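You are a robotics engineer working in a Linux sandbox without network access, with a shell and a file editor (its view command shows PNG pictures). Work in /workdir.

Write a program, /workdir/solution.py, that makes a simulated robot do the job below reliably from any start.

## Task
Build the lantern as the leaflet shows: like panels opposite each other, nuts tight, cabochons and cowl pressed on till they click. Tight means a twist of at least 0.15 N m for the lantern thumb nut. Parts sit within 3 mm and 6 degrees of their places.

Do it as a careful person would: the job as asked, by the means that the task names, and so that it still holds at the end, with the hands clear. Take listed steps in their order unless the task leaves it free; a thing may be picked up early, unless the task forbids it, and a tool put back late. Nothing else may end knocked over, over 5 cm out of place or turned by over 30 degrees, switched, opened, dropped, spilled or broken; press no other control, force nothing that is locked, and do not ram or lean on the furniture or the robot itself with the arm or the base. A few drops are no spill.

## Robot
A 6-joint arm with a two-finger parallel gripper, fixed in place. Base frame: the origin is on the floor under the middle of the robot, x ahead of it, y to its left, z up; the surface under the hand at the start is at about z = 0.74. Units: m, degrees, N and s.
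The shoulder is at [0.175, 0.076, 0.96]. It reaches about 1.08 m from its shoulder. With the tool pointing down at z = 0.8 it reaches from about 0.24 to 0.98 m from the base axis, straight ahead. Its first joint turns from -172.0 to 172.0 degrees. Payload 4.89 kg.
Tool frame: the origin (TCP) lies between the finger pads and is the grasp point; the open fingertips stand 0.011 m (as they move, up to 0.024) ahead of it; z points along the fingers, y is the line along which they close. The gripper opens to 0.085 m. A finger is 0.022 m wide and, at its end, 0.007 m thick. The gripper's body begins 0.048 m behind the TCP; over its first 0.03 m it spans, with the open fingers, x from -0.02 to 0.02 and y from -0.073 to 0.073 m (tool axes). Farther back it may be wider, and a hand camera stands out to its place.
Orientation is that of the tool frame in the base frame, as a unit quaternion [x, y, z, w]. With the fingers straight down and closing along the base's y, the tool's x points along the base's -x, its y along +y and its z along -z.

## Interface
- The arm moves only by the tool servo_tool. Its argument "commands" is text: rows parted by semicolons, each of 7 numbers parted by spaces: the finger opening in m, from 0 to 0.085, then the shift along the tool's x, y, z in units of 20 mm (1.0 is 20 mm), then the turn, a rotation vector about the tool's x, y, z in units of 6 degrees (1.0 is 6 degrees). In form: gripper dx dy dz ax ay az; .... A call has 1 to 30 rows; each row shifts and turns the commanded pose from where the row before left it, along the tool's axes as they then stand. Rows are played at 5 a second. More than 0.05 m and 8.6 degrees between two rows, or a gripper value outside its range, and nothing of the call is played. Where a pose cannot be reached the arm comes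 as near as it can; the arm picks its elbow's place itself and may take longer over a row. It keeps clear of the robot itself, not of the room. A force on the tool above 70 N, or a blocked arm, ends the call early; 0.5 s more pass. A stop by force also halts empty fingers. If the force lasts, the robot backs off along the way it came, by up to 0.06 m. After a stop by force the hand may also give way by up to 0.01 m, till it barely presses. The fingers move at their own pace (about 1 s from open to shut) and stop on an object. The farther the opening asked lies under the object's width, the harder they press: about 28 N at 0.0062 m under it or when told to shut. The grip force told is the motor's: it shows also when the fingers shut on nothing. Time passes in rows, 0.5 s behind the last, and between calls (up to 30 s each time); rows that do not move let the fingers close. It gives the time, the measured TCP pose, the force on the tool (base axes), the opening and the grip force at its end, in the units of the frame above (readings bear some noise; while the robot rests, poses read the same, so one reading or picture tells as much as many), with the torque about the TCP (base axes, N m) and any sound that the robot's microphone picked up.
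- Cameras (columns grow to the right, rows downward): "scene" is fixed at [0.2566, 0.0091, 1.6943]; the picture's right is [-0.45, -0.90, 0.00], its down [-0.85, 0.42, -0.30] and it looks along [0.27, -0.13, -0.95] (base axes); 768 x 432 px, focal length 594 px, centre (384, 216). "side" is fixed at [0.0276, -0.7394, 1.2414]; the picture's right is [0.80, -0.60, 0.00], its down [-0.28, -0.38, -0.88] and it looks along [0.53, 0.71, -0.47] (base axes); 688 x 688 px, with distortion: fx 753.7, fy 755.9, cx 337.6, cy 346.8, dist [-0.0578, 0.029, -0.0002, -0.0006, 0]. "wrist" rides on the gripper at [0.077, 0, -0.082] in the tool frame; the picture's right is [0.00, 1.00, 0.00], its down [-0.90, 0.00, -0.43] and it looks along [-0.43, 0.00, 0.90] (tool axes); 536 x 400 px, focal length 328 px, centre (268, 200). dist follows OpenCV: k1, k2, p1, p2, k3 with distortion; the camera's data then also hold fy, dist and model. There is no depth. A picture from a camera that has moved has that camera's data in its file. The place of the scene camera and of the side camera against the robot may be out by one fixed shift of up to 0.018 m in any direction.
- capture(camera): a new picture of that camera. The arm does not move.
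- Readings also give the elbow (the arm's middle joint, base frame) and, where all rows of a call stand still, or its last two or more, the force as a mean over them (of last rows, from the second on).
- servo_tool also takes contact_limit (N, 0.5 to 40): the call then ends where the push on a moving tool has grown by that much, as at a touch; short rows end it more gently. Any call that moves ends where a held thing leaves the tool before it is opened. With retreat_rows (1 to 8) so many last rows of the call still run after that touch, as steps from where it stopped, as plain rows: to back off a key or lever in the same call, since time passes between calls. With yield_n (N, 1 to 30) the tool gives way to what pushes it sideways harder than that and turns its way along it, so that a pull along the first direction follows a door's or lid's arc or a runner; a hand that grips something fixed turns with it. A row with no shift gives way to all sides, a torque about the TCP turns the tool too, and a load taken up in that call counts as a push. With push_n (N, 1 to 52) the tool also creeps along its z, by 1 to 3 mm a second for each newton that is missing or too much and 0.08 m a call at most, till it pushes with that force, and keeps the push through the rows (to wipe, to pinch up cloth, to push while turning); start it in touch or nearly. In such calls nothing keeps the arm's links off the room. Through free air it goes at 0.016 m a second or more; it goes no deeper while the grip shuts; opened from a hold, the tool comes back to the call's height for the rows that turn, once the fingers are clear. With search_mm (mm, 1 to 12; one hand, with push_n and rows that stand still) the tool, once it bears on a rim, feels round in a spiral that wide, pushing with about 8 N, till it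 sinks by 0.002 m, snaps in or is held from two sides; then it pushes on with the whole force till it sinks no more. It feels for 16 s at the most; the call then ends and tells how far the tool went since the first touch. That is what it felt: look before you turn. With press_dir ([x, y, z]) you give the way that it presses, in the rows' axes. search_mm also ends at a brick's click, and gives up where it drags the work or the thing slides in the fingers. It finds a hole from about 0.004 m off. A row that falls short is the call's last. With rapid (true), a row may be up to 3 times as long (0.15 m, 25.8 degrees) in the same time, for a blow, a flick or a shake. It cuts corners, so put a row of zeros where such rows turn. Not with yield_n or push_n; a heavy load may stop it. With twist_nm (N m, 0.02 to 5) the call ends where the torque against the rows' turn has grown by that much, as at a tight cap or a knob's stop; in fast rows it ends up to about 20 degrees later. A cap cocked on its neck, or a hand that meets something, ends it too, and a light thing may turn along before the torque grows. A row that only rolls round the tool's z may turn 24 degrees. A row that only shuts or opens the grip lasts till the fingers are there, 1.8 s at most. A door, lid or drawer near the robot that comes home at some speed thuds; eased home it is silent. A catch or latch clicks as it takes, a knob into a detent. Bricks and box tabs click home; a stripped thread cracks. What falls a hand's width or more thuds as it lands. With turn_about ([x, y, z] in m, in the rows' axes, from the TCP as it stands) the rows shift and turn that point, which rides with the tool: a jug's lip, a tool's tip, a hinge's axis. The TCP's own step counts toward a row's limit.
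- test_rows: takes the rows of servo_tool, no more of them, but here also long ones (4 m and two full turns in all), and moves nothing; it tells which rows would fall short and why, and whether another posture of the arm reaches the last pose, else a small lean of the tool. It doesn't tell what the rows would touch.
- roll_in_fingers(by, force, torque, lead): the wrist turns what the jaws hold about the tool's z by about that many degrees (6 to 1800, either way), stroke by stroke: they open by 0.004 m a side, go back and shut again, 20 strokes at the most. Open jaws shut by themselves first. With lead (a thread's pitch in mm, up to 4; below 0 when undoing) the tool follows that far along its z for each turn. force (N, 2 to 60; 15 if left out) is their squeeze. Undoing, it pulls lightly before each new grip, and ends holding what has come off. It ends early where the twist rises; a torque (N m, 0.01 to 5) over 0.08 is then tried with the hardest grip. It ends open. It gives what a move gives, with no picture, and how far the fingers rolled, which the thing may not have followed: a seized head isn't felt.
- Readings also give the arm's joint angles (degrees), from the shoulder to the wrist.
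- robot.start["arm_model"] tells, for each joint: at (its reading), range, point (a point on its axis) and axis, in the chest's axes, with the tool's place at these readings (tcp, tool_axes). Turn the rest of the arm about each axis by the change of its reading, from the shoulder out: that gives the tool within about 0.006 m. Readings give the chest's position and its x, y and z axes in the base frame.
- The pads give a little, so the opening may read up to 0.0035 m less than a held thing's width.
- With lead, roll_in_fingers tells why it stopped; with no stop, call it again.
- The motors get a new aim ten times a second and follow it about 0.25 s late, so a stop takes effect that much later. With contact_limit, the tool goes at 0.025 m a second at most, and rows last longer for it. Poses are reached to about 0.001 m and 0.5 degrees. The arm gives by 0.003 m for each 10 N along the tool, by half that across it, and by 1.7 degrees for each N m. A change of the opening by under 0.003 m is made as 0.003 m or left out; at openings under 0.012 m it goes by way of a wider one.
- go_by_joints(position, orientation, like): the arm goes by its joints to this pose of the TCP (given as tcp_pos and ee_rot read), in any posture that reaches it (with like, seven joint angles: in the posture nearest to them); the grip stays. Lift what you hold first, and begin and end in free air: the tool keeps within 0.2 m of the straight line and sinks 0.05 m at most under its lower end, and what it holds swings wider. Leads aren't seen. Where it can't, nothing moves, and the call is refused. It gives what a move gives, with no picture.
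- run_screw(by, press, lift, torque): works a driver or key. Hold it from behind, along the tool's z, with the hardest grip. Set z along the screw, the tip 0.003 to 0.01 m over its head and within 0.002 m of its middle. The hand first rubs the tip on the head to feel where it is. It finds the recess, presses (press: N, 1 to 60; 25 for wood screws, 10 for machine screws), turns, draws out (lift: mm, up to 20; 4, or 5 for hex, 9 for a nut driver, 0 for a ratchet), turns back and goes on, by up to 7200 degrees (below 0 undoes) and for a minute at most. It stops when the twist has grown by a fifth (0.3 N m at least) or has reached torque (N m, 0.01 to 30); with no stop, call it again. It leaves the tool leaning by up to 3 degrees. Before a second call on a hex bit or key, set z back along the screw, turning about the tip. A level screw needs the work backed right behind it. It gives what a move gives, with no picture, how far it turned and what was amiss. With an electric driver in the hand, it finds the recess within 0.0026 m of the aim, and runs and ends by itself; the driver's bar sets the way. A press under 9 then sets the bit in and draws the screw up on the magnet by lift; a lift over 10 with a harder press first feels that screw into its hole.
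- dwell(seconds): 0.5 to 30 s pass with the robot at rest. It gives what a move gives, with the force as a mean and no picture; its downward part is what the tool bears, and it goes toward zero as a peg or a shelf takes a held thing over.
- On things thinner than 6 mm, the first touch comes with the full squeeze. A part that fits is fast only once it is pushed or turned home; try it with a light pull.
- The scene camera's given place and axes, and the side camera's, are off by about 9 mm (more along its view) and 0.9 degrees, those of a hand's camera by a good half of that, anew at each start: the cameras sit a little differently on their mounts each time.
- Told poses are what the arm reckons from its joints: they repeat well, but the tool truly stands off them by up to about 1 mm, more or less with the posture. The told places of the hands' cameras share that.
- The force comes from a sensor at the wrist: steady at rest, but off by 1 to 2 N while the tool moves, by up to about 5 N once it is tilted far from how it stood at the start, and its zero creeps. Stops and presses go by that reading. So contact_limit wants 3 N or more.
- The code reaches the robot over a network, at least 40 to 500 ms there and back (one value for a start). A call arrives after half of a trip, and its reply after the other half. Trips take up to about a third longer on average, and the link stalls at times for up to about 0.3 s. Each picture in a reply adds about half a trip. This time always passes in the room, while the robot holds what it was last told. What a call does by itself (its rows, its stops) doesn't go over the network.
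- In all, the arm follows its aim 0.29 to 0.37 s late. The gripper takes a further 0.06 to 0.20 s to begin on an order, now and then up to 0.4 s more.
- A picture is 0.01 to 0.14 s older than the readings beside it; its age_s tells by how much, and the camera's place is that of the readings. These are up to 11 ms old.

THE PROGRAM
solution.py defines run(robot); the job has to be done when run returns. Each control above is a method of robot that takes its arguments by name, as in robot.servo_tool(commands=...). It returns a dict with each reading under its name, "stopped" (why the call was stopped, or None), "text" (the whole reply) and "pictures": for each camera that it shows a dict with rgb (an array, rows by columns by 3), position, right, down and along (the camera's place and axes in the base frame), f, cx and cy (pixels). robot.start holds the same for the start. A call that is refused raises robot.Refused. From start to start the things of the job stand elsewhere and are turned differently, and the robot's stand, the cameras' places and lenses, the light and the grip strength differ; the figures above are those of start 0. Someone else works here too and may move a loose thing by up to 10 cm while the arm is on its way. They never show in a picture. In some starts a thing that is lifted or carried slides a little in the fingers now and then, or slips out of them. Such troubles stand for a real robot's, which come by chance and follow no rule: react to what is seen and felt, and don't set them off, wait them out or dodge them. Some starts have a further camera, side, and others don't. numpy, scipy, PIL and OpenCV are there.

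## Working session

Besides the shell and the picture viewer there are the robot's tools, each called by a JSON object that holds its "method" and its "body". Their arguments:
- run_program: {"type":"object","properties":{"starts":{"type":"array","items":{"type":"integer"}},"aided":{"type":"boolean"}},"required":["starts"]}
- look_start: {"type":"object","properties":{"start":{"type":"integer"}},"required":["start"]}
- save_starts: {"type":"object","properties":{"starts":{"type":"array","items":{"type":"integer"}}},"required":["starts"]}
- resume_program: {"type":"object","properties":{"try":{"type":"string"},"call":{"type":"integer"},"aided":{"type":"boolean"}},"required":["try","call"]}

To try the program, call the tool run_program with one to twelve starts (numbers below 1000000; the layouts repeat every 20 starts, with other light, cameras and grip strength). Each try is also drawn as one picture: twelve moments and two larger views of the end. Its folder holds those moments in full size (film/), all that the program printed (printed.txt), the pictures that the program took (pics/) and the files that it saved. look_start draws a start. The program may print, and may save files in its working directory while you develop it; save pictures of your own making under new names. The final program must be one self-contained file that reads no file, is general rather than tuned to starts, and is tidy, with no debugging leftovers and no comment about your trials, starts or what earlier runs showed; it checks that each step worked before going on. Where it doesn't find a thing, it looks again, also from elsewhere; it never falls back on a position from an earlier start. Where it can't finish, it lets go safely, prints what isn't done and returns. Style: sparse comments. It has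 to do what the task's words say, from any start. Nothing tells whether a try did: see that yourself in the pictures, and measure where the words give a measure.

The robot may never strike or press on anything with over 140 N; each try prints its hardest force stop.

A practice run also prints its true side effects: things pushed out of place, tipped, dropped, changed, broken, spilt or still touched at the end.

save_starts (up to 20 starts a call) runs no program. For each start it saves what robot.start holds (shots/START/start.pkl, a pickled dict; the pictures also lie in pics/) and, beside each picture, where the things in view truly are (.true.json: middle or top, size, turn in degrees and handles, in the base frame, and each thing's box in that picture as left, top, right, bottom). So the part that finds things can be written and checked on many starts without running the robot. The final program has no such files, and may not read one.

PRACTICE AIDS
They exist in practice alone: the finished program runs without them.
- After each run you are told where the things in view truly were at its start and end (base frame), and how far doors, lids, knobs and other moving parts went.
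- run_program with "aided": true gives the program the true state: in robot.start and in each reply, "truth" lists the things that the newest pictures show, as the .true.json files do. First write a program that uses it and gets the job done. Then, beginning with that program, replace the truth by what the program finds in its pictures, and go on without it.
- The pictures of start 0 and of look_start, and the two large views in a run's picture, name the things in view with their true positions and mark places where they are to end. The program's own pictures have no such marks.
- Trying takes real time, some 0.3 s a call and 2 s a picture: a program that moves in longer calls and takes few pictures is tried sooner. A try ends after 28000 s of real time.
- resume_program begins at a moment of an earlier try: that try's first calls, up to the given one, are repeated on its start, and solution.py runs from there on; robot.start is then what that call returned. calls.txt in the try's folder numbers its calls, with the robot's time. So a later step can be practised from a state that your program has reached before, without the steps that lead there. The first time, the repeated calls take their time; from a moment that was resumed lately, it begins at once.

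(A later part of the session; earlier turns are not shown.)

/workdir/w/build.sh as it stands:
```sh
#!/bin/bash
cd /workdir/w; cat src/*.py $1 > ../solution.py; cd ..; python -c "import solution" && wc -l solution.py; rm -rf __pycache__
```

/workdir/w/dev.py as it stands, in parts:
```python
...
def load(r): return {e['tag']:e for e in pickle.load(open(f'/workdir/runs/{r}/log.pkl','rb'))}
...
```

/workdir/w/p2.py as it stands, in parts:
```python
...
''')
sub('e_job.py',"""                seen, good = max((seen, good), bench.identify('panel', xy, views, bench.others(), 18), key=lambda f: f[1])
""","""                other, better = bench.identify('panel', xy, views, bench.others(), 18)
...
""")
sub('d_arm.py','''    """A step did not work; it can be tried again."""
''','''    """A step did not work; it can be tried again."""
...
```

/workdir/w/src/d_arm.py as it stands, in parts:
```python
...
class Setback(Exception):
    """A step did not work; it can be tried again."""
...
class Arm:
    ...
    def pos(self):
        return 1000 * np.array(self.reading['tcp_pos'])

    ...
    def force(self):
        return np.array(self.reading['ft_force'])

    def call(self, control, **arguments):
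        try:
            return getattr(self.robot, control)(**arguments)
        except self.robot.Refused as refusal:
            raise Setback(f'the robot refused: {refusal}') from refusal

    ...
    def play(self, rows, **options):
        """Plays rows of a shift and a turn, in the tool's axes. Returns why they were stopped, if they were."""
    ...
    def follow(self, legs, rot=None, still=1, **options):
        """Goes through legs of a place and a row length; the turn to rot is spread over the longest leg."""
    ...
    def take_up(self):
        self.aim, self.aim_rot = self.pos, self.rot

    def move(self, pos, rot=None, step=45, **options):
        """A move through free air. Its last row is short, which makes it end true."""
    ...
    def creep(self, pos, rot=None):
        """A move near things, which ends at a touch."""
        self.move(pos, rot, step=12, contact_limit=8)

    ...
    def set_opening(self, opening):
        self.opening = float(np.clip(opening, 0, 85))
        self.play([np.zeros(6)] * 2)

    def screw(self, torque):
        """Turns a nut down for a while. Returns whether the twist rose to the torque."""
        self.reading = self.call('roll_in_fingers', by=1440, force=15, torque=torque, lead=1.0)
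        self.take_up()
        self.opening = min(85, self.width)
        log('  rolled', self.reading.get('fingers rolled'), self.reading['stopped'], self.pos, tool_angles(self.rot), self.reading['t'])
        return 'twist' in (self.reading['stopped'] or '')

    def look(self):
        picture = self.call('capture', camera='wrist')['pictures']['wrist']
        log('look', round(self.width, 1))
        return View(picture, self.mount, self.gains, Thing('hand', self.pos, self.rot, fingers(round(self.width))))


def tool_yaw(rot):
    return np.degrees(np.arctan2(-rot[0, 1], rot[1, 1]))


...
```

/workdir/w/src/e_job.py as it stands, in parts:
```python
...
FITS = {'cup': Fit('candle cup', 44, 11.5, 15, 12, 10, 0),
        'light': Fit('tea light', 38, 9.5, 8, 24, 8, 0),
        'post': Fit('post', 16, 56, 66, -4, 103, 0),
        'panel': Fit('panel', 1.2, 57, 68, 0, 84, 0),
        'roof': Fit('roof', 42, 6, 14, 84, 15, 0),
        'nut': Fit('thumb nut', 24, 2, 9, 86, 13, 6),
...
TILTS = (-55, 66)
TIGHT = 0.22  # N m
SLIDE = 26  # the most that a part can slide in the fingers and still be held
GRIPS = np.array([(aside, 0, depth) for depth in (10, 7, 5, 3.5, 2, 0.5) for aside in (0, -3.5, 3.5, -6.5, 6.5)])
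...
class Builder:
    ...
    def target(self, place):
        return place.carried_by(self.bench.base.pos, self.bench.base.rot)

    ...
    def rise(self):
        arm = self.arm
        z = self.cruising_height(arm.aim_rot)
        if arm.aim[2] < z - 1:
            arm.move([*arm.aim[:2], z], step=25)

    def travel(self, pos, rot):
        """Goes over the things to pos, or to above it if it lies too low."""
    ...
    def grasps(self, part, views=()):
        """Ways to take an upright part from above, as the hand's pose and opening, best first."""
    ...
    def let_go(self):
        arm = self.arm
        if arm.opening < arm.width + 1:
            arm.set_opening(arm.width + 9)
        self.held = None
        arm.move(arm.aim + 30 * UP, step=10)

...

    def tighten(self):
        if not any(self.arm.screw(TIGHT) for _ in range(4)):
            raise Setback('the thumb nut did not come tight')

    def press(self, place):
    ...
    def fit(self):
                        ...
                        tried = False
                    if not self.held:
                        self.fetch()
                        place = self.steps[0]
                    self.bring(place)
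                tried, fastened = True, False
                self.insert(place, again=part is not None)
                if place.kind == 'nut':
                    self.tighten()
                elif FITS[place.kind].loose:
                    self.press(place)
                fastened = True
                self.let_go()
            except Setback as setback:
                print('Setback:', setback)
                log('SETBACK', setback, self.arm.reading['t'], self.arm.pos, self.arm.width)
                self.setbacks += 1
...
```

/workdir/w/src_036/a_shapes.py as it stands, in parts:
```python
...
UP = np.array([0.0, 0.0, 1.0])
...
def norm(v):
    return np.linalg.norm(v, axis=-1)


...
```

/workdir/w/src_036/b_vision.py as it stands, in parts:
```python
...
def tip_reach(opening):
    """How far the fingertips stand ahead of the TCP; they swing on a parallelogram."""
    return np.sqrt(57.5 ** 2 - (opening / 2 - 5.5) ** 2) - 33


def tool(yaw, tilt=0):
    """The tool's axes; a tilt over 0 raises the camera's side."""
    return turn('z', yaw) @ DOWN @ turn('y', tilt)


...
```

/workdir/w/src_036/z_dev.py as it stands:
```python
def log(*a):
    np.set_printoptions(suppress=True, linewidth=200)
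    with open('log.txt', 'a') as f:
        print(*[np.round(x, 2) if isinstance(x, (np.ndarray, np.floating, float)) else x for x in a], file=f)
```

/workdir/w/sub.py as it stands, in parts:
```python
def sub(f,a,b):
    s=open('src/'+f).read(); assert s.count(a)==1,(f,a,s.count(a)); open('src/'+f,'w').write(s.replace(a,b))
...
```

{"method": "resume_program", "body": {"try": "037_start58", "call": 450, "aided": true}}

```text
start 58: the program ran to its end; ended at 1726 s after 101 calls; force stops 0; side effects: none; picture: runs/048_start58/film.png
truly, at the start (base frame, m): lantern base middle [0.531, -0.166, 0.796], turned 53.0 degrees; grooved post middle [0.593, 0.144, 0.788], turned -88.0 degrees; grooved post middle [0.595, 0.09, 0.788], turned -88.0 degrees; grooved post middle [0.596, 0.036, 0.788], turned -88.0 degrees; grooved post middle [0.597, -0.018, 0.788], turned -88.0 degrees; brass lantern panel middle [0.444, 0.116, 0.785], turned -88.0 degrees; brass lantern panel middle [0.517, 0.004, 0.785], turned -88.0 degrees; copper lantern panel middle [0.447, 0.002, 0.785], turned -88.0 degrees; copper lantern panel middle [0.514, 0.118, 0.785], turned -88.0 degrees; candle cup middle [0.536, -0.48, 0.754], turned -93.0 degrees; tea light middle [0.614, -0.484, 0.762], turned -93.0 degrees; lantern roof middle [0.588, -0.356, 0.765], turned -93.0 degrees; lantern thumb nut middle [0.481, -0.303, 0.761], turned -93.0 degrees; resin cabochon middle [0.42, -0.359, 0.762], turned -4.0 degrees; lantern thumb nut middle [0.478, -0.356, 0.761], turned -93.0 degrees; resin cabochon middle [0.445, -0.398, 0.762], turned 51.0 degrees
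truly, at the end (base frame, m): lantern base middle [0.53, -0.165, 0.796], turned 53.0 degrees; grooved post middle [0.594, -0.157, 0.794], turned -127.0 degrees; grooved post middle [0.539, -0.229, 0.794], turned -127.0 degrees; grooved post middle [0.468, -0.174, 0.794], turned -128.0 degrees; grooved post middle [0.522, -0.102, 0.794], turned -126.0 degrees; brass lantern panel middle [0.504, -0.201, 0.795], turned -37.0 degrees; brass lantern panel middle [0.558, -0.13, 0.795], turned -37.0 degrees; copper lantern panel middle [0.496, -0.138, 0.795], turned -127.0 degrees; candle cup middle [0.531, -0.165, 0.776], turned -101.0 degrees; tea light middle [0.531, -0.166, 0.786], turned -100.0 degrees; lantern roof middle [0.531, -0.165, 0.849], turned -37.0 degrees; lantern thumb nut middle [0.522, -0.102, 0.847], turned -90.0 degrees; resin cabochon middle [0.558, -0.13, 0.848], turned 80.0 degrees; lantern thumb nut middle [0.539, -0.228, 0.847], turned -144.0 degrees; resin cabochon middle [0.496, -0.139, 0.848], turned 44.0 degrees; lantern thumb nut middle [0.594, -0.157, 0.847], turned -80.0 degrees
before [-141.0] -29.999999999999996 [ 539.63884222 -228.75280438  867.72142743]
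0 0.165 [-141.0] 22.4
5.7 0.26 [0.07, 0.1] [0.7, -1.8, -0.4] 23.2 [-142.0] None
11.5 0.18 [0.15, 0.07] [0.5, -1.4, -0.5] 23.6 [-142.0] None
17.6 0.08 [-0.0, 0.07] [-0.2, -1.7, -0.1] 24.0 [-142.0] None
23.9 0.06 [-0.04, -0.0] [-0.2, -2.3, 0.0] 24.0 [-142.0] None
29.9 -0.0 [-0.09, -0.04] [-0.5, -1.4, -0.8] 23.6 [-142.0] None
36.0 -0.02 [-0.06, -0.03] [0.8, -1.2, 0.0] 23.2 [-142.0] None
42.2 -0.02 [-0.09, -0.12] [-0.6, -1.9, -0.1] 22.4 [-141.0] None
47.4 0.2 [0.12, 0.12] [0.3, -1.3, -0.4] 22.4 [-142.0] None
53.3 0.22 [0.12, 0.1] [0.8, -2.2, -0.4] 23.2 [-143.0] None
59.8 0.18 [0.1, 0.07] [-0.3, -3.1, -0.9] 23.6 [-143.0] None
65.8 0.1 [0.06, 0.04] [0.3, -2.1, -1.1] 24.0 [-143.0] None
71.7 0.1 [-0.03, -0.01] [-0.5, -1.0, -0.8] 24.0 [-143.0] None
77.7 0.08 [0.01, -0.03] [0.2, -1.2, -1.2] 23.6 [-143.0] None
83.8 -0.0 [-0.07, -0.07] [0.5, -1.3, -1.0] 23.2 [-143.0] None
89.7 0.12 [0.06, 0.04] [-0.2, -1.2, -1.0] 22.4 [-143.0] None
95.5 0.12 [0.1, 0.12] [0.9, -2.7, -0.7] 22.8 [-144.0] None
101.3 0.18 [0.07, 0.09] [1.1, -2.6, -0.9] 23.2 [-144.0] None
107.4 0.2 [0.04, 0.04] [0.1, -1.1, -0.7] 23.6 [-145.0] None
113.8 0.14 [0.07, 0.03] [-0.5, -0.3, -0.5] 24.0 [-145.0] None
119.8 0.1 [-0.01, -0.04] [0.9, -2.5, -0.8] 24.0 [-145.0] None
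125.7 0.02 [-0.06, -0.06] [-0.2, -1.1, -0.6] 23.6 [-145.0] None
131.8 -0.06 [-0.07, -0.07] [-0.9, -1.6, 0.2] 22.8 [-144.0] None
```

```bash
cd /workdir/w; export OMP_NUM_THREADS=1 OPENBLAS_NUM_THREADS=1; grep roll ../runs/037_start57/calls.txt | head -3; cat > e11.py <<'EOF'
def tq(n=1):
    return np.mean([robot.dwell(seconds=2)['ft_torque'][2] for _ in range(n)])
def nut_turn():
    r = robot.capture(camera='wrist')
    return [(x['yaw'], x['centre'][2]) for x in r.get('truth') or [] if 'nut' in x['name'] and norm(np.array(x['centre'][:2]) * 1000 - arm.pos[:2]) < 8]
arm.opening = arm.width
print(nut_turn(), tool_yaw(arm.rot), arm.pos)
arm.play([np.r_[0, 0, 0, 0, 0, -22.5]] * 8 + [np.zeros(6)] * 2)
zero = tq(2)
arm.set_opening(0); arm.play([np.zeros(6)] * 3)
y0 = tool_yaw(arm.rot)
print(0, round(tq() - zero, 3), nut_turn(), arm.width)
for step in [15] * 5 + [3] * 34:
    arm.play([np.r_[0, 0, step / 360 / 3, 0, 0, step / 3]] * 3 + [np.zeros(6), np.zeros(6)])
    one = arm.reading['ft_torque'][2] - zero
    print(round(float(y0 - tool_yaw(arm.rot)), 1), round(one, 2), round(float(tq() - zero), 2), round(arm.force[2], 1), round(arm.width, 1), nut_turn(), arm.reading.get('heard') or '')
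arm.take_up()
B.let_go()
EOF
python mkx.py 037_start57 11 e11.py && ./build.sh x_res.py
```

```text
263 607.8 s roll_in_fingers
264 670.2 s roll_in_fingers
265 695.6 s roll_in_fingers
2011 solution.py
```

{"method": "resume_program", "body": {"try": "037_start57", "call": 264, "aided": true}}

```text
start 57: the program ran to its end; ended at 881 s after 127 calls; force stops 0; side effects: none; picture: runs/049_start57/film.png
truly, at the start (base frame, m): lantern base middle [0.62, -0.154, 0.796], turned 175.0 degrees; grooved post middle [0.645, 0.188, 0.788], turned -90.0 degrees; grooved post middle [0.645, 0.134, 0.788], turned -90.0 degrees; grooved post middle [0.645, 0.08, 0.788], turned -90.0 degrees; grooved post middle [0.646, 0.026, 0.788], turned -90.0 degrees; brass lantern panel middle [0.495, 0.164, 0.785], turned -90.0 degrees; brass lantern panel middle [0.566, 0.05, 0.785], turned -90.0 degrees; copper lantern panel middle [0.496, 0.05, 0.785], turned -90.0 degrees; copper lantern panel middle [0.565, 0.164, 0.785], turned -90.0 degrees; candle cup middle [0.592, -0.438, 0.754], turned -90.0 degrees; tea light middle [0.67, -0.438, 0.762], turned -90.0 degrees; lantern roof middle [0.638, -0.312, 0.765], turned -90.0 degrees; lantern thumb nut middle [0.544, -0.259, 0.761], turned -90.0 degrees; resin cabochon middle [0.462, -0.315, 0.762], turned -90.0 degrees; lantern thumb nut middle [0.528, -0.318, 0.761], turned -90.0 degrees; resin cabochon middle [0.462, -0.362, 0.762], turned -90.0 degrees
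truly, at the end (base frame, m): lantern base middle [0.62, -0.154, 0.796], turned 175.0 degrees; grooved post middle [0.669, -0.113, 0.794], turned -94.0 degrees; grooved post middle [0.661, -0.203, 0.794], turned -95.0 degrees; grooved post middle [0.572, -0.195, 0.794], turned -96.0 degrees; grooved post middle [0.579, -0.105, 0.794], turned -94.0 degrees; brass lantern panel middle [0.616, -0.199, 0.795], turned -5.0 degrees; brass lantern panel middle [0.624, -0.11, 0.795], turned -5.0 degrees; copper lantern panel middle [0.576, -0.15, 0.795], turned -95.0 degrees; copper lantern panel middle [0.666, -0.158, 0.795], turned -95.0 degrees; candle cup middle [0.62, -0.154, 0.776], turned -94.0 degrees; tea light middle [0.621, -0.154, 0.786], turned -95.0 degrees; lantern roof middle [0.62, -0.154, 0.849], turned -95.0 degrees; lantern thumb nut middle [0.579, -0.105, 0.847], turned -118.0 degrees; resin cabochon middle [0.462, -0.315, 0.762], turned -90.0 degrees; lantern thumb nut middle [0.528, -0.318, 0.761], turned -90.0 degrees; resin cabochon middle [0.462, -0.362, 0.762], turned -90.0 degrees
[(46.0, 0.848)] -179.88632384481065 [ 578.6 -104.8  869.6]
0 -0.015 [(46.0, 0.848)] 24.1
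14.8 -0.0 -0.01 -0.6 24.1 [(31.0, 0.848)] 
29.7 -0.0 -0.01 0.0 24.1 [(16.0, 0.848)] 
44.9 -0.0 -0.01 -0.6 24.1 [(1.0, 0.848)] 
59.7 0.02 0.01 -0.4 24.1 [(-14.0, 0.848)] 
74.9 -0.02 -0.01 -0.3 24.1 [(-29.0, 0.848)] 
77.8 0.02 0.01 -0.5 24.1 [(-32.0, 0.848)] 
80.8 0.02 0.02 -0.6 24.1 [(-35.0, 0.848)] 
83.8 0.04 0.04 -0.5 24.1 [(-38.0, 0.848)] 
87.1 0.02 0.02 -0.1 24.1 [(-41.0, 0.848)] 
89.9 0.02 0.01 -0.2 24.1 [(-44.0, 0.848)] 
92.9 0.02 0.01 -0.4 24.1 [(-47.0, 0.848)] 
95.9 0.02 0.01 -0.4 24.1 [(-50.0, 0.848)] 
98.7 0.0 0.01 -0.1 24.1 [(-53.0, 0.848)] 
101.7 -0.0 -0.01 -0.3 24.1 [(-56.0, 0.848)] 
104.5 0.02 -0.01 0.4 24.1 [(-59.0, 0.848)] 
107.8 0.02 0.01 -0.5 24.1 [(-62.0, 0.848)] 
110.9 0.02 0.01 0.1 24.1 [(-65.0, 0.848)] 
113.9 0.02 0.01 -0.1 24.1 [(-68.0, 0.848)] 
116.9 0.02 0.01 -0.2 24.1 [(-71.0, 0.847)] 
119.9 0.02 0.01 -0.3 24.1 [(-74.0, 0.847)] 
122.8 0.02 0.01 -0.4 24.1 [(-77.0, 0.847)] 
125.7 0.02 0.02 -0.3 24.1 [(-80.0, 0.847)] 
128.8 0.02 -0.01 0.0 24.1 [(-83.0, 0.847)] 
131.6 0.02 -0.01 0.6 24.1 [(-86.0, 0.847)] 
135.0 0.05 0.02 0.4 24.1 [(-89.0, 0.847)] 
137.9 0.02 0.01 0.0 24.1 [(-92.0, 0.847)] 
140.7 0.04 0.02 -0.3 24.1 [(-95.0, 0.847)] 
143.6 0.04 0.04 -0.3 24.1 [(-98.0, 0.847)] 
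146.8 0.04 0.01 0.1 24.1 [(-101.0, 0.847)] 
149.7 0.06 0.04 0.2 24.1 [(-104.0, 0.847)] 
152.6 0.06 0.02 0.1 24.1 [(-106.0, 0.847)] 
155.9 0.08 0.06 0.5 24.1 [(-110.0, 0.847)] 
158.7 0.06 0.02 -0.3 24.1 [(-112.0, 0.847)] 
161.7 0.1 0.07 1.9 24.1 [(-115.0, 0.847)] 
164.4 0.14 0.01 0.1 24.1 [(-117.0, 0.847)] 
167.5 0.08 0.06 0.3 24.1 [(-118.0, 0.847)] 
170.9 0.08 -0.06 0.2 23.8 [(-118.0, 0.847)] 
173.8 0.0 0.01 0.9 23.8 [(-118.0, 0.847)] 
176.7 0.02 -0.03 0.2 23.1 [(-118.0, 0.847)]
```

```bash
cd /workdir/w; cat ../runs/049_start57/printed.txt | cut -c1-200 | head -12
```

```text
[(46.0, 0.848)] -179.88632384481065 [ 578.6 -104.8  869.6]
0 -0.015 [(46.0, 0.848)] 24.1
14.8 -0.0 -0.01 -0.6 24.1 [(31.0, 0.848)] 
29.7 -0.0 -0.01 0.0 24.1 [(16.0, 0.848)] 
44.9 -0.0 -0.01 -0.6 24.1 [(1.0, 0.848)] 
59.7 0.02 0.01 -0.4 24.1 [(-14.0, 0.848)] 
74.9 -0.02 -0.01 -0.3 24.1 [(-29.0, 0.848)] 
77.8 0.02 0.01 -0.5 24.1 [(-32.0, 0.848)] 
80.8 0.02 0.02 -0.6 24.1 [(-35.0, 0.848)] 
83.8 0.04 0.04 -0.5 24.1 [(-38.0, 0.848)] 
87.1 0.02 0.02 -0.1 24.1 [(-41.0, 0.848)] 
89.9 0.02 0.01 -0.2 24.1 [(-44.0, 0.848)] 
```

```bash
cd /workdir/w; export OMP_NUM_THREADS=1 OPENBLAS_NUM_THREADS=1; cat > e11.py <<'EOF'
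def nut_turn():
    r = robot.capture(camera='wrist')
    return [x['yaw'] for x in r.get('truth') or [] if 'nut' in x['name'] and norm(np.array(x['centre'][:2]) * 1000 - arm.pos[:2]) < 8]
arm.opening = arm.width
arm.play([np.r_[0, 0, 0, 0, 0, -22.5]] * 9 + [np.zeros(6)] * 2)
zero = robot.dwell(seconds=3)['ft_torque'][2]
arm.set_opening(0); arm.play([np.zeros(6)] * 3)
y0 = tool_yaw(arm.rot)
print(0, nut_turn(), arm.width)
for step in [60, 60] + [3] * 30:
    n = 8 if step > 3 else 3
    arm.play([np.r_[0, 0, step / 360 / n, 0, 0, step / n]] * n)
    T = [arm.reading['ft_torque'][2] - zero]; t0 = arm.reading['t']; ts = []
    for _ in range(2):
        arm.play([np.zeros(6)]); T.append(arm.reading['ft_torque'][2] - zero); ts.append(round(arm.reading['t'] - t0, 1))
    print(round(float(y0 - tool_yaw(arm.rot)), 1), np.round(T, 2), ts, round(arm.width, 1), nut_turn(), arm.reading.get('heard') or '')
arm.take_up()
B.let_go()
EOF
python mkx.py 037_start57 11 e11.py && ./build.sh x_res.py
```

```text
2011 solution.py
```

{"method": "resume_program", "body": {"try": "037_start57", "call": 264, "aided": true}}

```text
start 57: the program ran to its end; ended at 813 s after 135 calls; force stops 0; side effects: none; picture: runs/050_start57/film.png
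truly, at the start (base frame, m): lantern base middle [0.62, -0.154, 0.796], turned 175.0 degrees; grooved post middle [0.645, 0.188, 0.788], turned -90.0 degrees; grooved post middle [0.645, 0.134, 0.788], turned -90.0 degrees; grooved post middle [0.645, 0.08, 0.788], turned -90.0 degrees; grooved post middle [0.646, 0.026, 0.788], turned -90.0 degrees; brass lantern panel middle [0.495, 0.164, 0.785], turned -90.0 degrees; brass lantern panel middle [0.566, 0.05, 0.785], turned -90.0 degrees; copper lantern panel middle [0.496, 0.05, 0.785], turned -90.0 degrees; copper lantern panel middle [0.565, 0.164, 0.785], turned -90.0 degrees; candle cup middle [0.592, -0.438, 0.754], turned -90.0 degrees; tea light middle [0.67, -0.438, 0.762], turned -90.0 degrees; lantern roof middle [0.638, -0.312, 0.765], turned -90.0 degrees; lantern thumb nut middle [0.544, -0.259, 0.761], turned -90.0 degrees; resin cabochon middle [0.462, -0.315, 0.762], turned -90.0 degrees; lantern thumb nut middle [0.528, -0.318, 0.761], turned -90.0 degrees; resin cabochon middle [0.462, -0.362, 0.762], turned -90.0 degrees
truly, at the end (base frame, m): lantern base middle [0.62, -0.154, 0.796], turned 175.0 degrees; grooved post middle [0.669, -0.113, 0.794], turned -94.0 degrees; grooved post middle [0.571, -0.195, 0.794], turned -96.0 degrees; grooved post middle [0.579, -0.105, 0.794], turned -94.0 degrees; brass lantern panel middle [0.616, -0.199, 0.795], turned -5.0 degrees; brass lantern panel middle [0.624, -0.11, 0.795], turned -5.0 degrees; copper lantern panel middle [0.576, -0.15, 0.795], turned -95.0 degrees; copper lantern panel middle [0.666, -0.158, 0.795], turned -95.0 degrees; candle cup middle [0.62, -0.154, 0.776], turned -94.0 degrees; tea light middle [0.621, -0.154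, 0.786], turned -96.0 degrees; lantern roof middle [0.62, -0.154, 0.849], turned -95.0 degrees; lantern thumb nut middle [0.579, -0.105, 0.847], turned -144.0 degrees; resin cabochon middle [0.462, -0.315, 0.762], turned -90.0 degrees; lantern thumb nut middle [0.528, -0.318, 0.761], turned -90.0 degrees; resin cabochon middle [0.462, -0.362, 0.762], turned -90.0 degrees; lantern thumb nut middle [0.5, -0.276, 0.761], turned 93.0 degrees
0 [45.0] 22.1
59.9 [ 0.02 -0.02 -0.02] [1.1, 2.1] 22.1 [-14.0] 
120.1 [0.04 0.04 0.03] [1.0, 2.1] 22.1 [-75.0] 
123.1 [0.04 0.03 0.03] [1.1, 2.1] 22.1 [-78.0] 
126.2 [0.04 0.03 0.03] [1.1, 2.1] 22.1 [-81.0] 
129.2 [0.05 0.03 0.04] [1.0, 2.1] 22.1 [-84.0] 
132.1 [0.04 0.04 0.03] [1.0, 2.1] 22.1 [-87.0] 
135.3 [0.05 0.04 0.03] [1.0, 2.1] 22.1 [-90.0] 
138.2 [0.05 0.04 0.03] [1.1, 2.1] 22.1 [-93.0] 
141.1 [0.06 0.04 0.04] [1.1, 2.1] 22.1 [-96.0] 
144.1 [0.05 0.05 0.05] [1.0, 2.1] 22.1 [-99.0] 
147.2 [0.08 0.05 0.04] [1.1, 2.1] 22.1 [-102.0] 
150.1 [0.09 0.05 0.05] [1.0, 2.1] 22.1 [-105.0] 
152.8 [0.13 0.02 0.01] [1.1, 2.1] 22.1 [-107.0] 
156.0 [0.11 0.09 0.08] [1.1, 2.1] 22.1 [-111.0] 
159.2 [0.19 0.08 0.06] [1.0, 2.1] 22.1 [-114.0] 
162.0 [0.18 0.12 0.07] [1.0, 2.1] 22.1 [-116.0] 
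164.9 [0.25 0.13 0.04] [1.0, 2.1] 22.1 [-119.0] 
167.8 [0.29 0.1  0.14] [1.0, 2.1] 22.4 [-122.0] 
171.0 [0.35 0.2  0.15] [1.0, 2.1] 22.4 [-125.0] 
173.7 [0.35 0.15 0.16] [1.0, 2.1] 22.4 [-127.0] 
176.7 [0.39 0.22 0.13] [1.0, 2.1] 22.4 [-130.0] 
179.7 [0.41 0.21 0.13] [1.0, 2.1] 22.4 [-132.0] 
182.7 [0.46 0.32 0.24] [1.0, 2.1] 22.4 [-135.0] 
185.7 [0.58 0.25 0.29] [1.1, 2.1] 22.4 [-137.0] 
188.6 [0.49 0.42 0.35] [1.1, 2.1] 22.8 [-140.0] 
191.7 [0.51 0.33 0.36] [1.1, 2.1] 22.8 [-141.0] 
194.8 [0.46 0.2  0.14] [1.0, 2.1] 23.1 [-142.0] 
197.6 [0.49 0.35 0.08] [1.1, 2.1] 23.1 [-143.0] 
200.9 [0.4  0.16 0.23] [1.0, 2.1] 23.8 [-143.0] 
-156.2 [0.34 0.26 0.23] [1.0, 2.1] 23.8 [-144.0] 
-153.3 [0.36 0.23 0.09] [1.0, 2.0] 24.1 [-144.0] 
-149.9 [0.28 0.05 0.  ] [1.1, 2.1] 24.1 [-144.0]
```

```bash
cd /workdir/w; export OMP_NUM_THREADS=1 OPENBLAS_NUM_THREADS=1; cp -r src src_040; cat sub.py; cat > /tmp/p.py <<'EOF'
exec(open('sub.py').read())
sub('d_arm.py', '''    def look(self):
''', '''    def pull_up(self, torque):
        """Turns a nut on with the hardest grip, up to the torque. Returns the highest twist that two steps in a row met."""
        zero = self.call('dwell', seconds=1.5)['ft_torque'][2]
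        self.set_opening(0)
        highest = last = 0
        for _ in range(24):
            self.play([np.r_[0, 0, 0, 0, 0, 1]] * 3)
            now = self.reading['ft_torque'][2] - zero
            log('    twist', round(now, 2), round(self.width, 1))
            highest, last = max(highest, min(last, now)), now
            if highest > torque:
                break
        self.take_up()
        self.set_opening(self.width + 9)
        log('  pulled up', round(highest, 2), self.pos, self.force)
        return highest

    def look(self):
''')
sub('e_job.py', '''TIGHT = 0.22  # N m
''', '''SNUG, TIGHT, ENOUGH = 0.22, 0.3, 0.18  # N m: to run a nut down, to pull it up, and the least to accept of a weak grip
''')
sub('e_job.py', '''    def tighten(self):
        if not any(self.arm.screw(TIGHT) for _ in range(4)):
            raise Setback('the thumb nut did not come tight')
''', '''    def tighten(self, place):
        arm, fit = self.arm, FITS['nut']
        height = self.target(place).pos[2] + fit.tips + tip_reach(fit.width) + 1.5
        for _ in range(6):
            if arm.screw(SNUG):
                arm.move([*arm.aim[:2], height], tool(0))
                if arm.pull_up(TIGHT) > ENOUGH:
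                    return
        raise Setback('the thumb nut did not come tight')
''')
sub('e_job.py', 'self.tighten()', 'self.tighten(place)')
EOF
python /tmp/p.py; cat > e12.py <<'EOF'
def nut_turn():
    r = robot.capture(camera='wrist')
    return [x['yaw'] for x in r.get('truth') or [] if 'nut' in x['name'] and norm(np.array(x['centre'][:2]) * 1000 - arm.pos[:2]) < 8]
for place in [s for s in b.fitted if s.kind == 'nut']:
    t = B.target(place)
    fitted = b.fitted; b.fitted = [s for s in fitted if s is not place]
    pos, rot, opening = B.grasps(t)[0]; b.fitted = fitted
    pos = pos + 1.5 * UP; rot = tool(0)
    arm.opening = 34
    B.travel(pos, rot); arm.creep(pos + 20 * UP, rot); arm.follow([(pos, 2.5)], contact_limit=6)
    before = nut_turn()
    print(before, round(arm.pull_up(TIGHT), 2), nut_turn(), round(tool_yaw(arm.rot)))
    B.let_go()
B.rise()
EOF
python mkx.py 037_start58 20 e12.py && ./build.sh x_res.py; grep -h "rolled.*twist" ../runs/03[3-9]*/log.txt ../runs/040*/log.txt| sed 's/.*\] \[ *\([-0-9.]*\) .*/\1/' | sort -n | awk '{a[NR]=$1} END{print NR, a[1], a[2], a[3], a[NR-2], a[NR-1], a[NR]}'
```

```text
def sub(f,a,b):
    s=open('src/'+f).read(); assert s.count(a)==1,(f,a,s.count(a)); open('src/'+f,'w').write(s.replace(a,b))
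def between(f,a,b,new):
    s=open('src/'+f).read(); i=s.index(a); j=s.index(b,i); open('src/'+f,'w').write(s[:i]+new+s[j:])
2030 solution.py
50 -137.69 -119.74 -119.49 -8.95 -3.9 31.33
```

{"method": "resume_program", "body": {"try": "037_start58", "call": 450, "aided": true}}

```text
start 58: the program ran to its end; ended at 1683 s after 126 calls; force stops 0; side effects: none; picture: runs/051_start58/film.png
truly, at the start (base frame, m): lantern base middle [0.531, -0.166, 0.796], turned 53.0 degrees; grooved post middle [0.593, 0.144, 0.788], turned -88.0 degrees; grooved post middle [0.595, 0.09, 0.788], turned -88.0 degrees; grooved post middle [0.596, 0.036, 0.788], turned -88.0 degrees; grooved post middle [0.597, -0.018, 0.788], turned -88.0 degrees; brass lantern panel middle [0.444, 0.116, 0.785], turned -88.0 degrees; brass lantern panel middle [0.517, 0.004, 0.785], turned -88.0 degrees; copper lantern panel middle [0.447, 0.002, 0.785], turned -88.0 degrees; copper lantern panel middle [0.514, 0.118, 0.785], turned -88.0 degrees; candle cup middle [0.536, -0.48, 0.754], turned -93.0 degrees; tea light middle [0.614, -0.484, 0.762], turned -93.0 degrees; lantern roof middle [0.588, -0.356, 0.765], turned -93.0 degrees; lantern thumb nut middle [0.481, -0.303, 0.761], turned -93.0 degrees; resin cabochon middle [0.42, -0.359, 0.762], turned -4.0 degrees; lantern thumb nut middle [0.478, -0.356, 0.761], turned -93.0 degrees; resin cabochon middle [0.445, -0.398, 0.762], turned 51.0 degrees
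truly, at the end (base frame, m): lantern base middle [0.53, -0.165, 0.796], turned 53.0 degrees; grooved post middle [0.594, -0.157, 0.794], turned -127.0 degrees; grooved post middle [0.539, -0.229, 0.794], turned -127.0 degrees; grooved post middle [0.468, -0.174, 0.794], turned -128.0 degrees; grooved post middle [0.522, -0.102, 0.794], turned -126.0 degrees; brass lantern panel middle [0.504, -0.201, 0.795], turned -37.0 degrees; brass lantern panel middle [0.558, -0.13, 0.795], turned -38.0 degrees; candle cup middle [0.531, -0.165, 0.776], turned -101.0 degrees; tea light middle [0.531, -0.166, 0.786], turned -101.0 degrees; lantern roof middle [0.531, -0.165, 0.849], turned -37.0 degrees; lantern thumb nut middle [0.522, -0.102, 0.847], turned -94.0 degrees; resin cabochon middle [0.558, -0.13, 0.848], turned 80.0 degrees; lantern thumb nut middle [0.539, -0.228, 0.847], turned -144.0 degrees; resin cabochon middle [0.496, -0.138, 0.848], turned 44.0 degrees; lantern thumb nut middle [0.594, -0.157, 0.847], turned -85.0 degrees; resin cabochon middle [0.505, -0.2, 0.848], turned -11.0 degrees
[-91.0] 0.37 [-94.0] -30
[-141.0] 0.29 [-144.0] -72
[56.0] 0.3 [] -72
[-80.0] 0.27 [-85.0] -71
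```

```bash
cd /workdir/w; d=$(ls -d ../runs/051*); awk '/twist/{printf "%s/%s ", $2,$3; next} /pulled/{print; print ""}' $d/log.txt
```

```text
0.15/24.0 0.13/24.0 0.1/23.6 0.08/23.6 0.02/23.2 -0.04/22.8 0.01/22.4 0.15/22.0 0.37/22.4 0.39/22.4   pulled up 0.37 [ 522.5 -102.6  867.9] [ 0.3 -1.4 -0.1]

0.17/24.0 0.16/24.0 0.14/24.0 0.1/24.0 0.08/23.6 0.07/23.6 0.04/23.2 -0.03/22.8 0.05/22.4 0.27/22.4 0.34/22.4 0.29/22.8 0.28/23.2 0.27/23.6 0.23/23.6 0.18/24.0 0.19/24.0 0.19/24.0 0.15/24.0 0.13/23.6 0.08/23.6 0.04/23.2 0.03/23.2 -0.02/22.8   pulled up 0.29 [ 539.1 -228.9  867.9] [ 0.5 -1.4 -1.2]

0.01/23.2 0.01/22.8 -0.06/22.4 0.17/22.0 0.36/22.4 0.3/22.8 0.26/23.2 0.23/23.6 0.23/23.6 0.19/24.0 0.16/24.0 0.12/24.0 0.13/24.0 0.07/23.6 0.03/23.6 -0.03/23.2 -0.05/22.8 -0.1/22.4 0.13/22.4 0.32/22.4 0.27/22.8 0.25/23.2 0.2/23.6 0.2/23.6   pulled up 0.3 [ 467.7 -174.1  867.9] [ 0.  -1.9 -1. ]

0.03/23.2 -0.02/22.8 -0.08/22.8 0.14/22.4 0.2/22.4 0.33/22.4 0.27/22.8 0.22/23.2 0.2/23.6 0.17/23.6 0.2/24.0 0.18/24.0 0.15/24.0 0.09/24.0 0.08/24.0 0.04/23.6 0.02/23.6 -0.02/23.2 -0.05/22.8 0.05/22.4 0.25/22.4 0.3/22.8 0.24/22.8 0.24/23.2   pulled up 0.27 [ 594.  -157.8  867.1] [-0.3 -1.3 -1.8]
```

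```bash
cd /workdir; python -c "
import pickle,glob
d=pickle.load(open(sorted(glob.glob('shots/*/start.pkl'))[0],'rb')); print([k for k in d]); print(d['joint angles']); print([j['range'] for j in d['arm_model']['joints']] if 'joints' in d['arm_model'] else d['arm_model'])"; cat w/src/a_shapes.py
```

```text
['stopped', 'text', 't', 'tcp_pos', 'ee_rot', 'ft_force', 'ft_torque', 'width', 'grasp_force', 'joint angles', 'elbow', 'chest position', 'chest axes', 'pictures', 'arm_model']
[-56.3, 2.4, 0.0, 103.1, 105.5, 90.0, -56.3]
{'at': [-56.33, 2.42, 0.0, 103.12, 105.5, 90.03, -56.35], 'range': [[-170.0, 170.0], [-95.0, 112.0], [0.0, 0.0], [2.0, 164.0], [-66.0, 273.0], [-170.0, 170.0], [-175.0, 175.0]], 'point': [[0.06, 0.0, 0.0], [0.1749, 0.0765, 0.0], [0.1749, 0.0765, 0.0], [0.0758, -0.011, 0.4246], [0.2851, -0.3254, 0.3196], [0.3908, -0.255, 0.3196], [0.4462, -0.3382, 0.2196]], 'axis': [[0.0, 0.0, 1.0], [0.8323, 0.5543, 0.0], [0.0, 0.0, 0.0], [0.8323, 0.5543, 0.0], [-0.8323, -0.5543, 0.0], [-0.5543, 0.8323, 0.0007], [-0.0009, 0.0002, -1.0]], 'slides': [False, False, False, False, False, False, False], 'tcp': [0.4461, -0.3381, 0.0775], 'tool_axes': [[-1.0, -0.0003, 0.0009], [-0.0003, 1.0, 0.0002], [-0.0009, 0.0002, -1.0]]}
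"""Builds the lantern kit, guided by the wrist camera and the wrist force.

Lengths are in mm, angles in degrees and forces in N, except at the robot's interface.
"""
from collections import namedtuple
from copy import copy
from functools import cache, cached_property
from itertools import islice, product, takewhile

import cv2
import numpy as np
from scipy.ndimage import grey_erosion
from scipy.optimize import least_squares
from scipy.spatial import ConvexHull
from scipy.spatial.transform import Rotation
from scipy.stats import siegelslopes

UP = np.array([0.0, 0.0, 1.0])
CORNERS = np.array([(1, 1), (-1, 1), (-1, -1), (1, -1)], float)
SIDES = np.array([(1, 0), (0, 1), (-1, 0), (0, -1)], float)


def turn(axis, angle):
    return Rotation.from_euler(axis, angle, degrees=True).as_matrix()


def twist(vector):
    return Rotation.from_rotvec(vector, degrees=True).as_matrix()


def turn_between(rot, new_rot):
    return Rotation.from_matrix(rot.T @ new_rot).as_rotvec(degrees=True)


def heading(rot):
    return np.degrees(np.arctan2(rot[1, 0], rot[0, 0]))


def wrap(angle, period=360):
    return (angle + period / 2) % period - period / 2


def norm(v):
    return np.linalg.norm(v, axis=-1)


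# ---------------------------------------------------------------- shapes

def edge(a, b, left, right):
    """Rows of point, tangent and the normals of the two faces that meet there."""
    n = max(1, round(norm(b - a) / 2))
    points = a + (b - a) * (np.arange(n)[:, None] + 0.5) / n
    return np.hstack([points, np.tile([*(b - a) / norm(b - a), *left, *right], (n, 1))])


def ring(radius, z, at=(0, 0), n=32):
    a = (np.arange(n) + 0.5) * 2 * np.pi / n
    return np.column_stack([at[0] + radius * np.cos(a), at[1] + radius * np.sin(a), np.full(n, z)])


def mark(loop, facing=UP):
    """The outline of a hole or a pocket in a face."""
    return np.vstack([edge(a, b, facing, facing) for a, b in zip(loop, np.roll(loop, 1, 0))])


def moved_edges(edges, pose):
    return np.hstack([pose.world(edges[:, :3]), (edges[:, 3:].reshape(-1, 3) @ pose.rot.T).reshape(-1, 9)])


class Solid:
    """A convex solid."""

    def __init__(self, corners):
        self.corners = np.array(corners, float)
        hull = ConvexHull(self.corners)
        normals = hull.equations[:, :3]
        self.planes = np.unique(hull.equations.round(5), axis=0)
        self.edges = np.vstack([
            edge(*self.corners[np.delete(hull.simplices[i], k)], normals[i], normals[j])
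            for i, row in enumerate(hull.neighbors) for k, j in enumerate(row)
            if j > i and normals[i] @ normals[j] < 0.9999])
        self.middle = self.corners.mean(0)
        self.reach = norm(self.corners - self.middle).max()

    def moved(self, pose):
        return Solid(pose.world(self.corners))

    def distance(self, points):
        return (points @ self.planes[:, :3].T + self.planes[:, 3]).max(1)

    def hides(self, points, eye, grow):
        ray = eye - points
        hidden = norm(np.cross(ray, self.middle - points)) < (self.reach + grow) * norm(ray)
        height = points[hidden] @ self.planes[:, :3].T + self.planes[:, 3] - grow
        slope = ray[hidden] @ self.planes[:, :3].T + 1e-9
        t = -height / slope
        hidden[hidden] = np.where(slope < 0, t, 0).max(1).clip(0) < np.where(slope > 0, t, 1).min(1)
        return hidden


def block(x, y, z):
    return Solid([(a, b, c) for a in x for b in y for c in z])


def box(half_x, half_y, z0, z1):
    return block((-half_x, half_x), (-half_y, half_y), (z0, z1))


def lathe(*profile, at=(0, 0), n=32):
    return Solid(np.vstack([ring(r, z, at, n) for r, z in profile]))


class Shape:
    def __init__(self, colour, solids, marks=()):
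        self.colour = colour
        self.solids, self.marks = solids, list(marks)
        self.edges = np.vstack([s.edges for s in solids] + self.marks)
        self.corners = np.vstack([s.corners for s in solids])
        self.skin = self.edges[np.unique(self.edges[:, :3] // 2.5, axis=0, return_index=True)[1], :3]
        self.middle = (self.corners.min(0) + self.corners.max(0)) / 2
        self.reach = norm(self.corners - self.middle).max()
        main = solids[0]
        picks = main.edges[np.linspace(0, len(main.edges) - 1, 60).astype(int), :3]
        self.inside = main.middle + (picks - main.middle) * np.resize([0.8, 0.55, 0.7], 60)[:, None]


def dome(radius, height, z, start):
    angles = np.radians(np.arange(start, 86, 21))
    return lathe(*zip(radius * np.cos(angles), z + height * np.sin(angles)), n=24)


ROD_PITCH, RING_PITCH = 45, 44
PLATE, TRAY, RACK, SOCKET_FLOOR = 14, 14, 18, 4
SHAPES = {
    'base': Shape('brass', [box(62.1, 62.1, -PLATE, -0.6), lathe((13, -0.6), (13, 21.9))]
                  + [lathe((2.9, -0.6), (2.9, 98.9), at=c * ROD_PITCH, n=12) for c in CORNERS],
                  [mark(ring(5, 21.9, n=16))] + [mark(ring(13.3, -0.6, c * ROD_PITCH, 4)) for c in CORNERS]),
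    'cup': Shape('copper', [lathe((21.9, 10), (21.9, 19.6)), lathe((4.8, 0), (4.8, 10), n=12)], [mark(ring(20, 19.6))]),
    'light': Shape('white', [lathe((18.8, 0), (18.8, 15.6))]),
    'post': Shape('black', [box(8, 8, 0, 88)]),
    'panel': Shape('metal', [box(39.5, 0.6, 0, 83)]),
    'roof': Shape('copper', [box(58, 58, 0, 2), lathe((20.6, 2), (20.6, 22.7))],
                  [mark(ring(17, 22.7))] + [mark(ring(3.6, 2, c * ROD_PITCH, 12)) for c in CORNERS]),
    'nut': Shape('brass', [lathe((12, 4), (12, 14)), lathe((6.8, 0), (6.8, 4), n=20)],
                 [mark(ring(3.2, 14, n=12)), mark(ring(3.2, 0, n=12), -UP)]),
    'cabochon': Shape('blue', [dome(7.1, 3.7, 11.3, 0), lathe((8, 0), (8, 11.2), n=24)]),
    'cowl': Shape('brass', [lathe((23.8, 5.8), (23.8, 13.4), (3, 25.5)), lathe((16.8, 0), (16.8, 5.8)),
                            dome(6.8, 6.8, 31, -84)]),
}


class Thing:
    """A shape at a pose."""

    def __init__(self, kind, pos, rot=None, shape=None):
        self.kind = kind
        self.shape = shape or SHAPES[kind]
        self.pos = np.array(pos, float)
        self.rot = np.eye(3) if rot is None else rot
        self.metal = None
        self.doubtful = False

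    def at(self, pos, rot=None):
        return Thing(self.kind, pos, self.rot if rot is None else rot, self.shape)

    def spun(self, axis, angle):
        """The thing turned about one of its own axes through its middle."""
        rot = self.rot @ turn(axis, angle)
        return self.at(self.middle - rot @ self.shape.middle, rot)

    def carried_by(self, pos, rot):
        return self.at(pos + rot @ self.pos, rot @ self.rot)

    def seen_from(self, pos, rot):
        return self.at((self.pos - pos) @ rot, rot.T @ self.rot)

    def world(self, points):
        return points @ self.rot.T + self.pos

    def local(self, points):
        return (points - self.pos) @ self.rot

    @property
    def middle(self):
        return self.world(self.shape.middle)

    @property
    def tilt(self):
        return np.degrees(np.arccos(np.clip(self.rot[2, 2], -1, 1)))

    @property
    def upright(self):
        return self.tilt < 8 and (self.kind != 'panel' or abs(self.rot[2, 0]) < 0.05)

    @property
    def bottom(self):
        return self.world(self.shape.corners)[:, 2].min()

    @property
    def top(self):
        return self.world(self.shape.corners)[:, 2].max()

    def hides(self, points, eye, grow):
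        points, eye = self.local(points), self.local(eye)
        return np.any([s.hides(points, eye, grow) for s in self.shape.solids], axis=0)

    def distance(self, points):
        return np.min([s.distance(self.local(points)) for s in self.shape.solids], axis=0)

    def outline(self, eye):
        """Points and tangents of the edges that show from eye."""
        e = self.shape.edges
        sight = self.local(eye) - e[:, :3]
        left, right = (sight * e[:, 6:9]).sum(1) > 0, (sight * e[:, 9:]).sum(1) > 0
        bend = (e[:, 6:9] * e[:, 9:]).sum(1)
        e = e[(left != right) | (left & ((bend < 0.6) | (bend > 0.99995)))]
        points, tangents = self.world(e[:, :3]), e[:, 3:6] @ self.rot.T
        shown = ~self.hides(points, eye, -0.2)
        return points[shown], tangents[shown]
```

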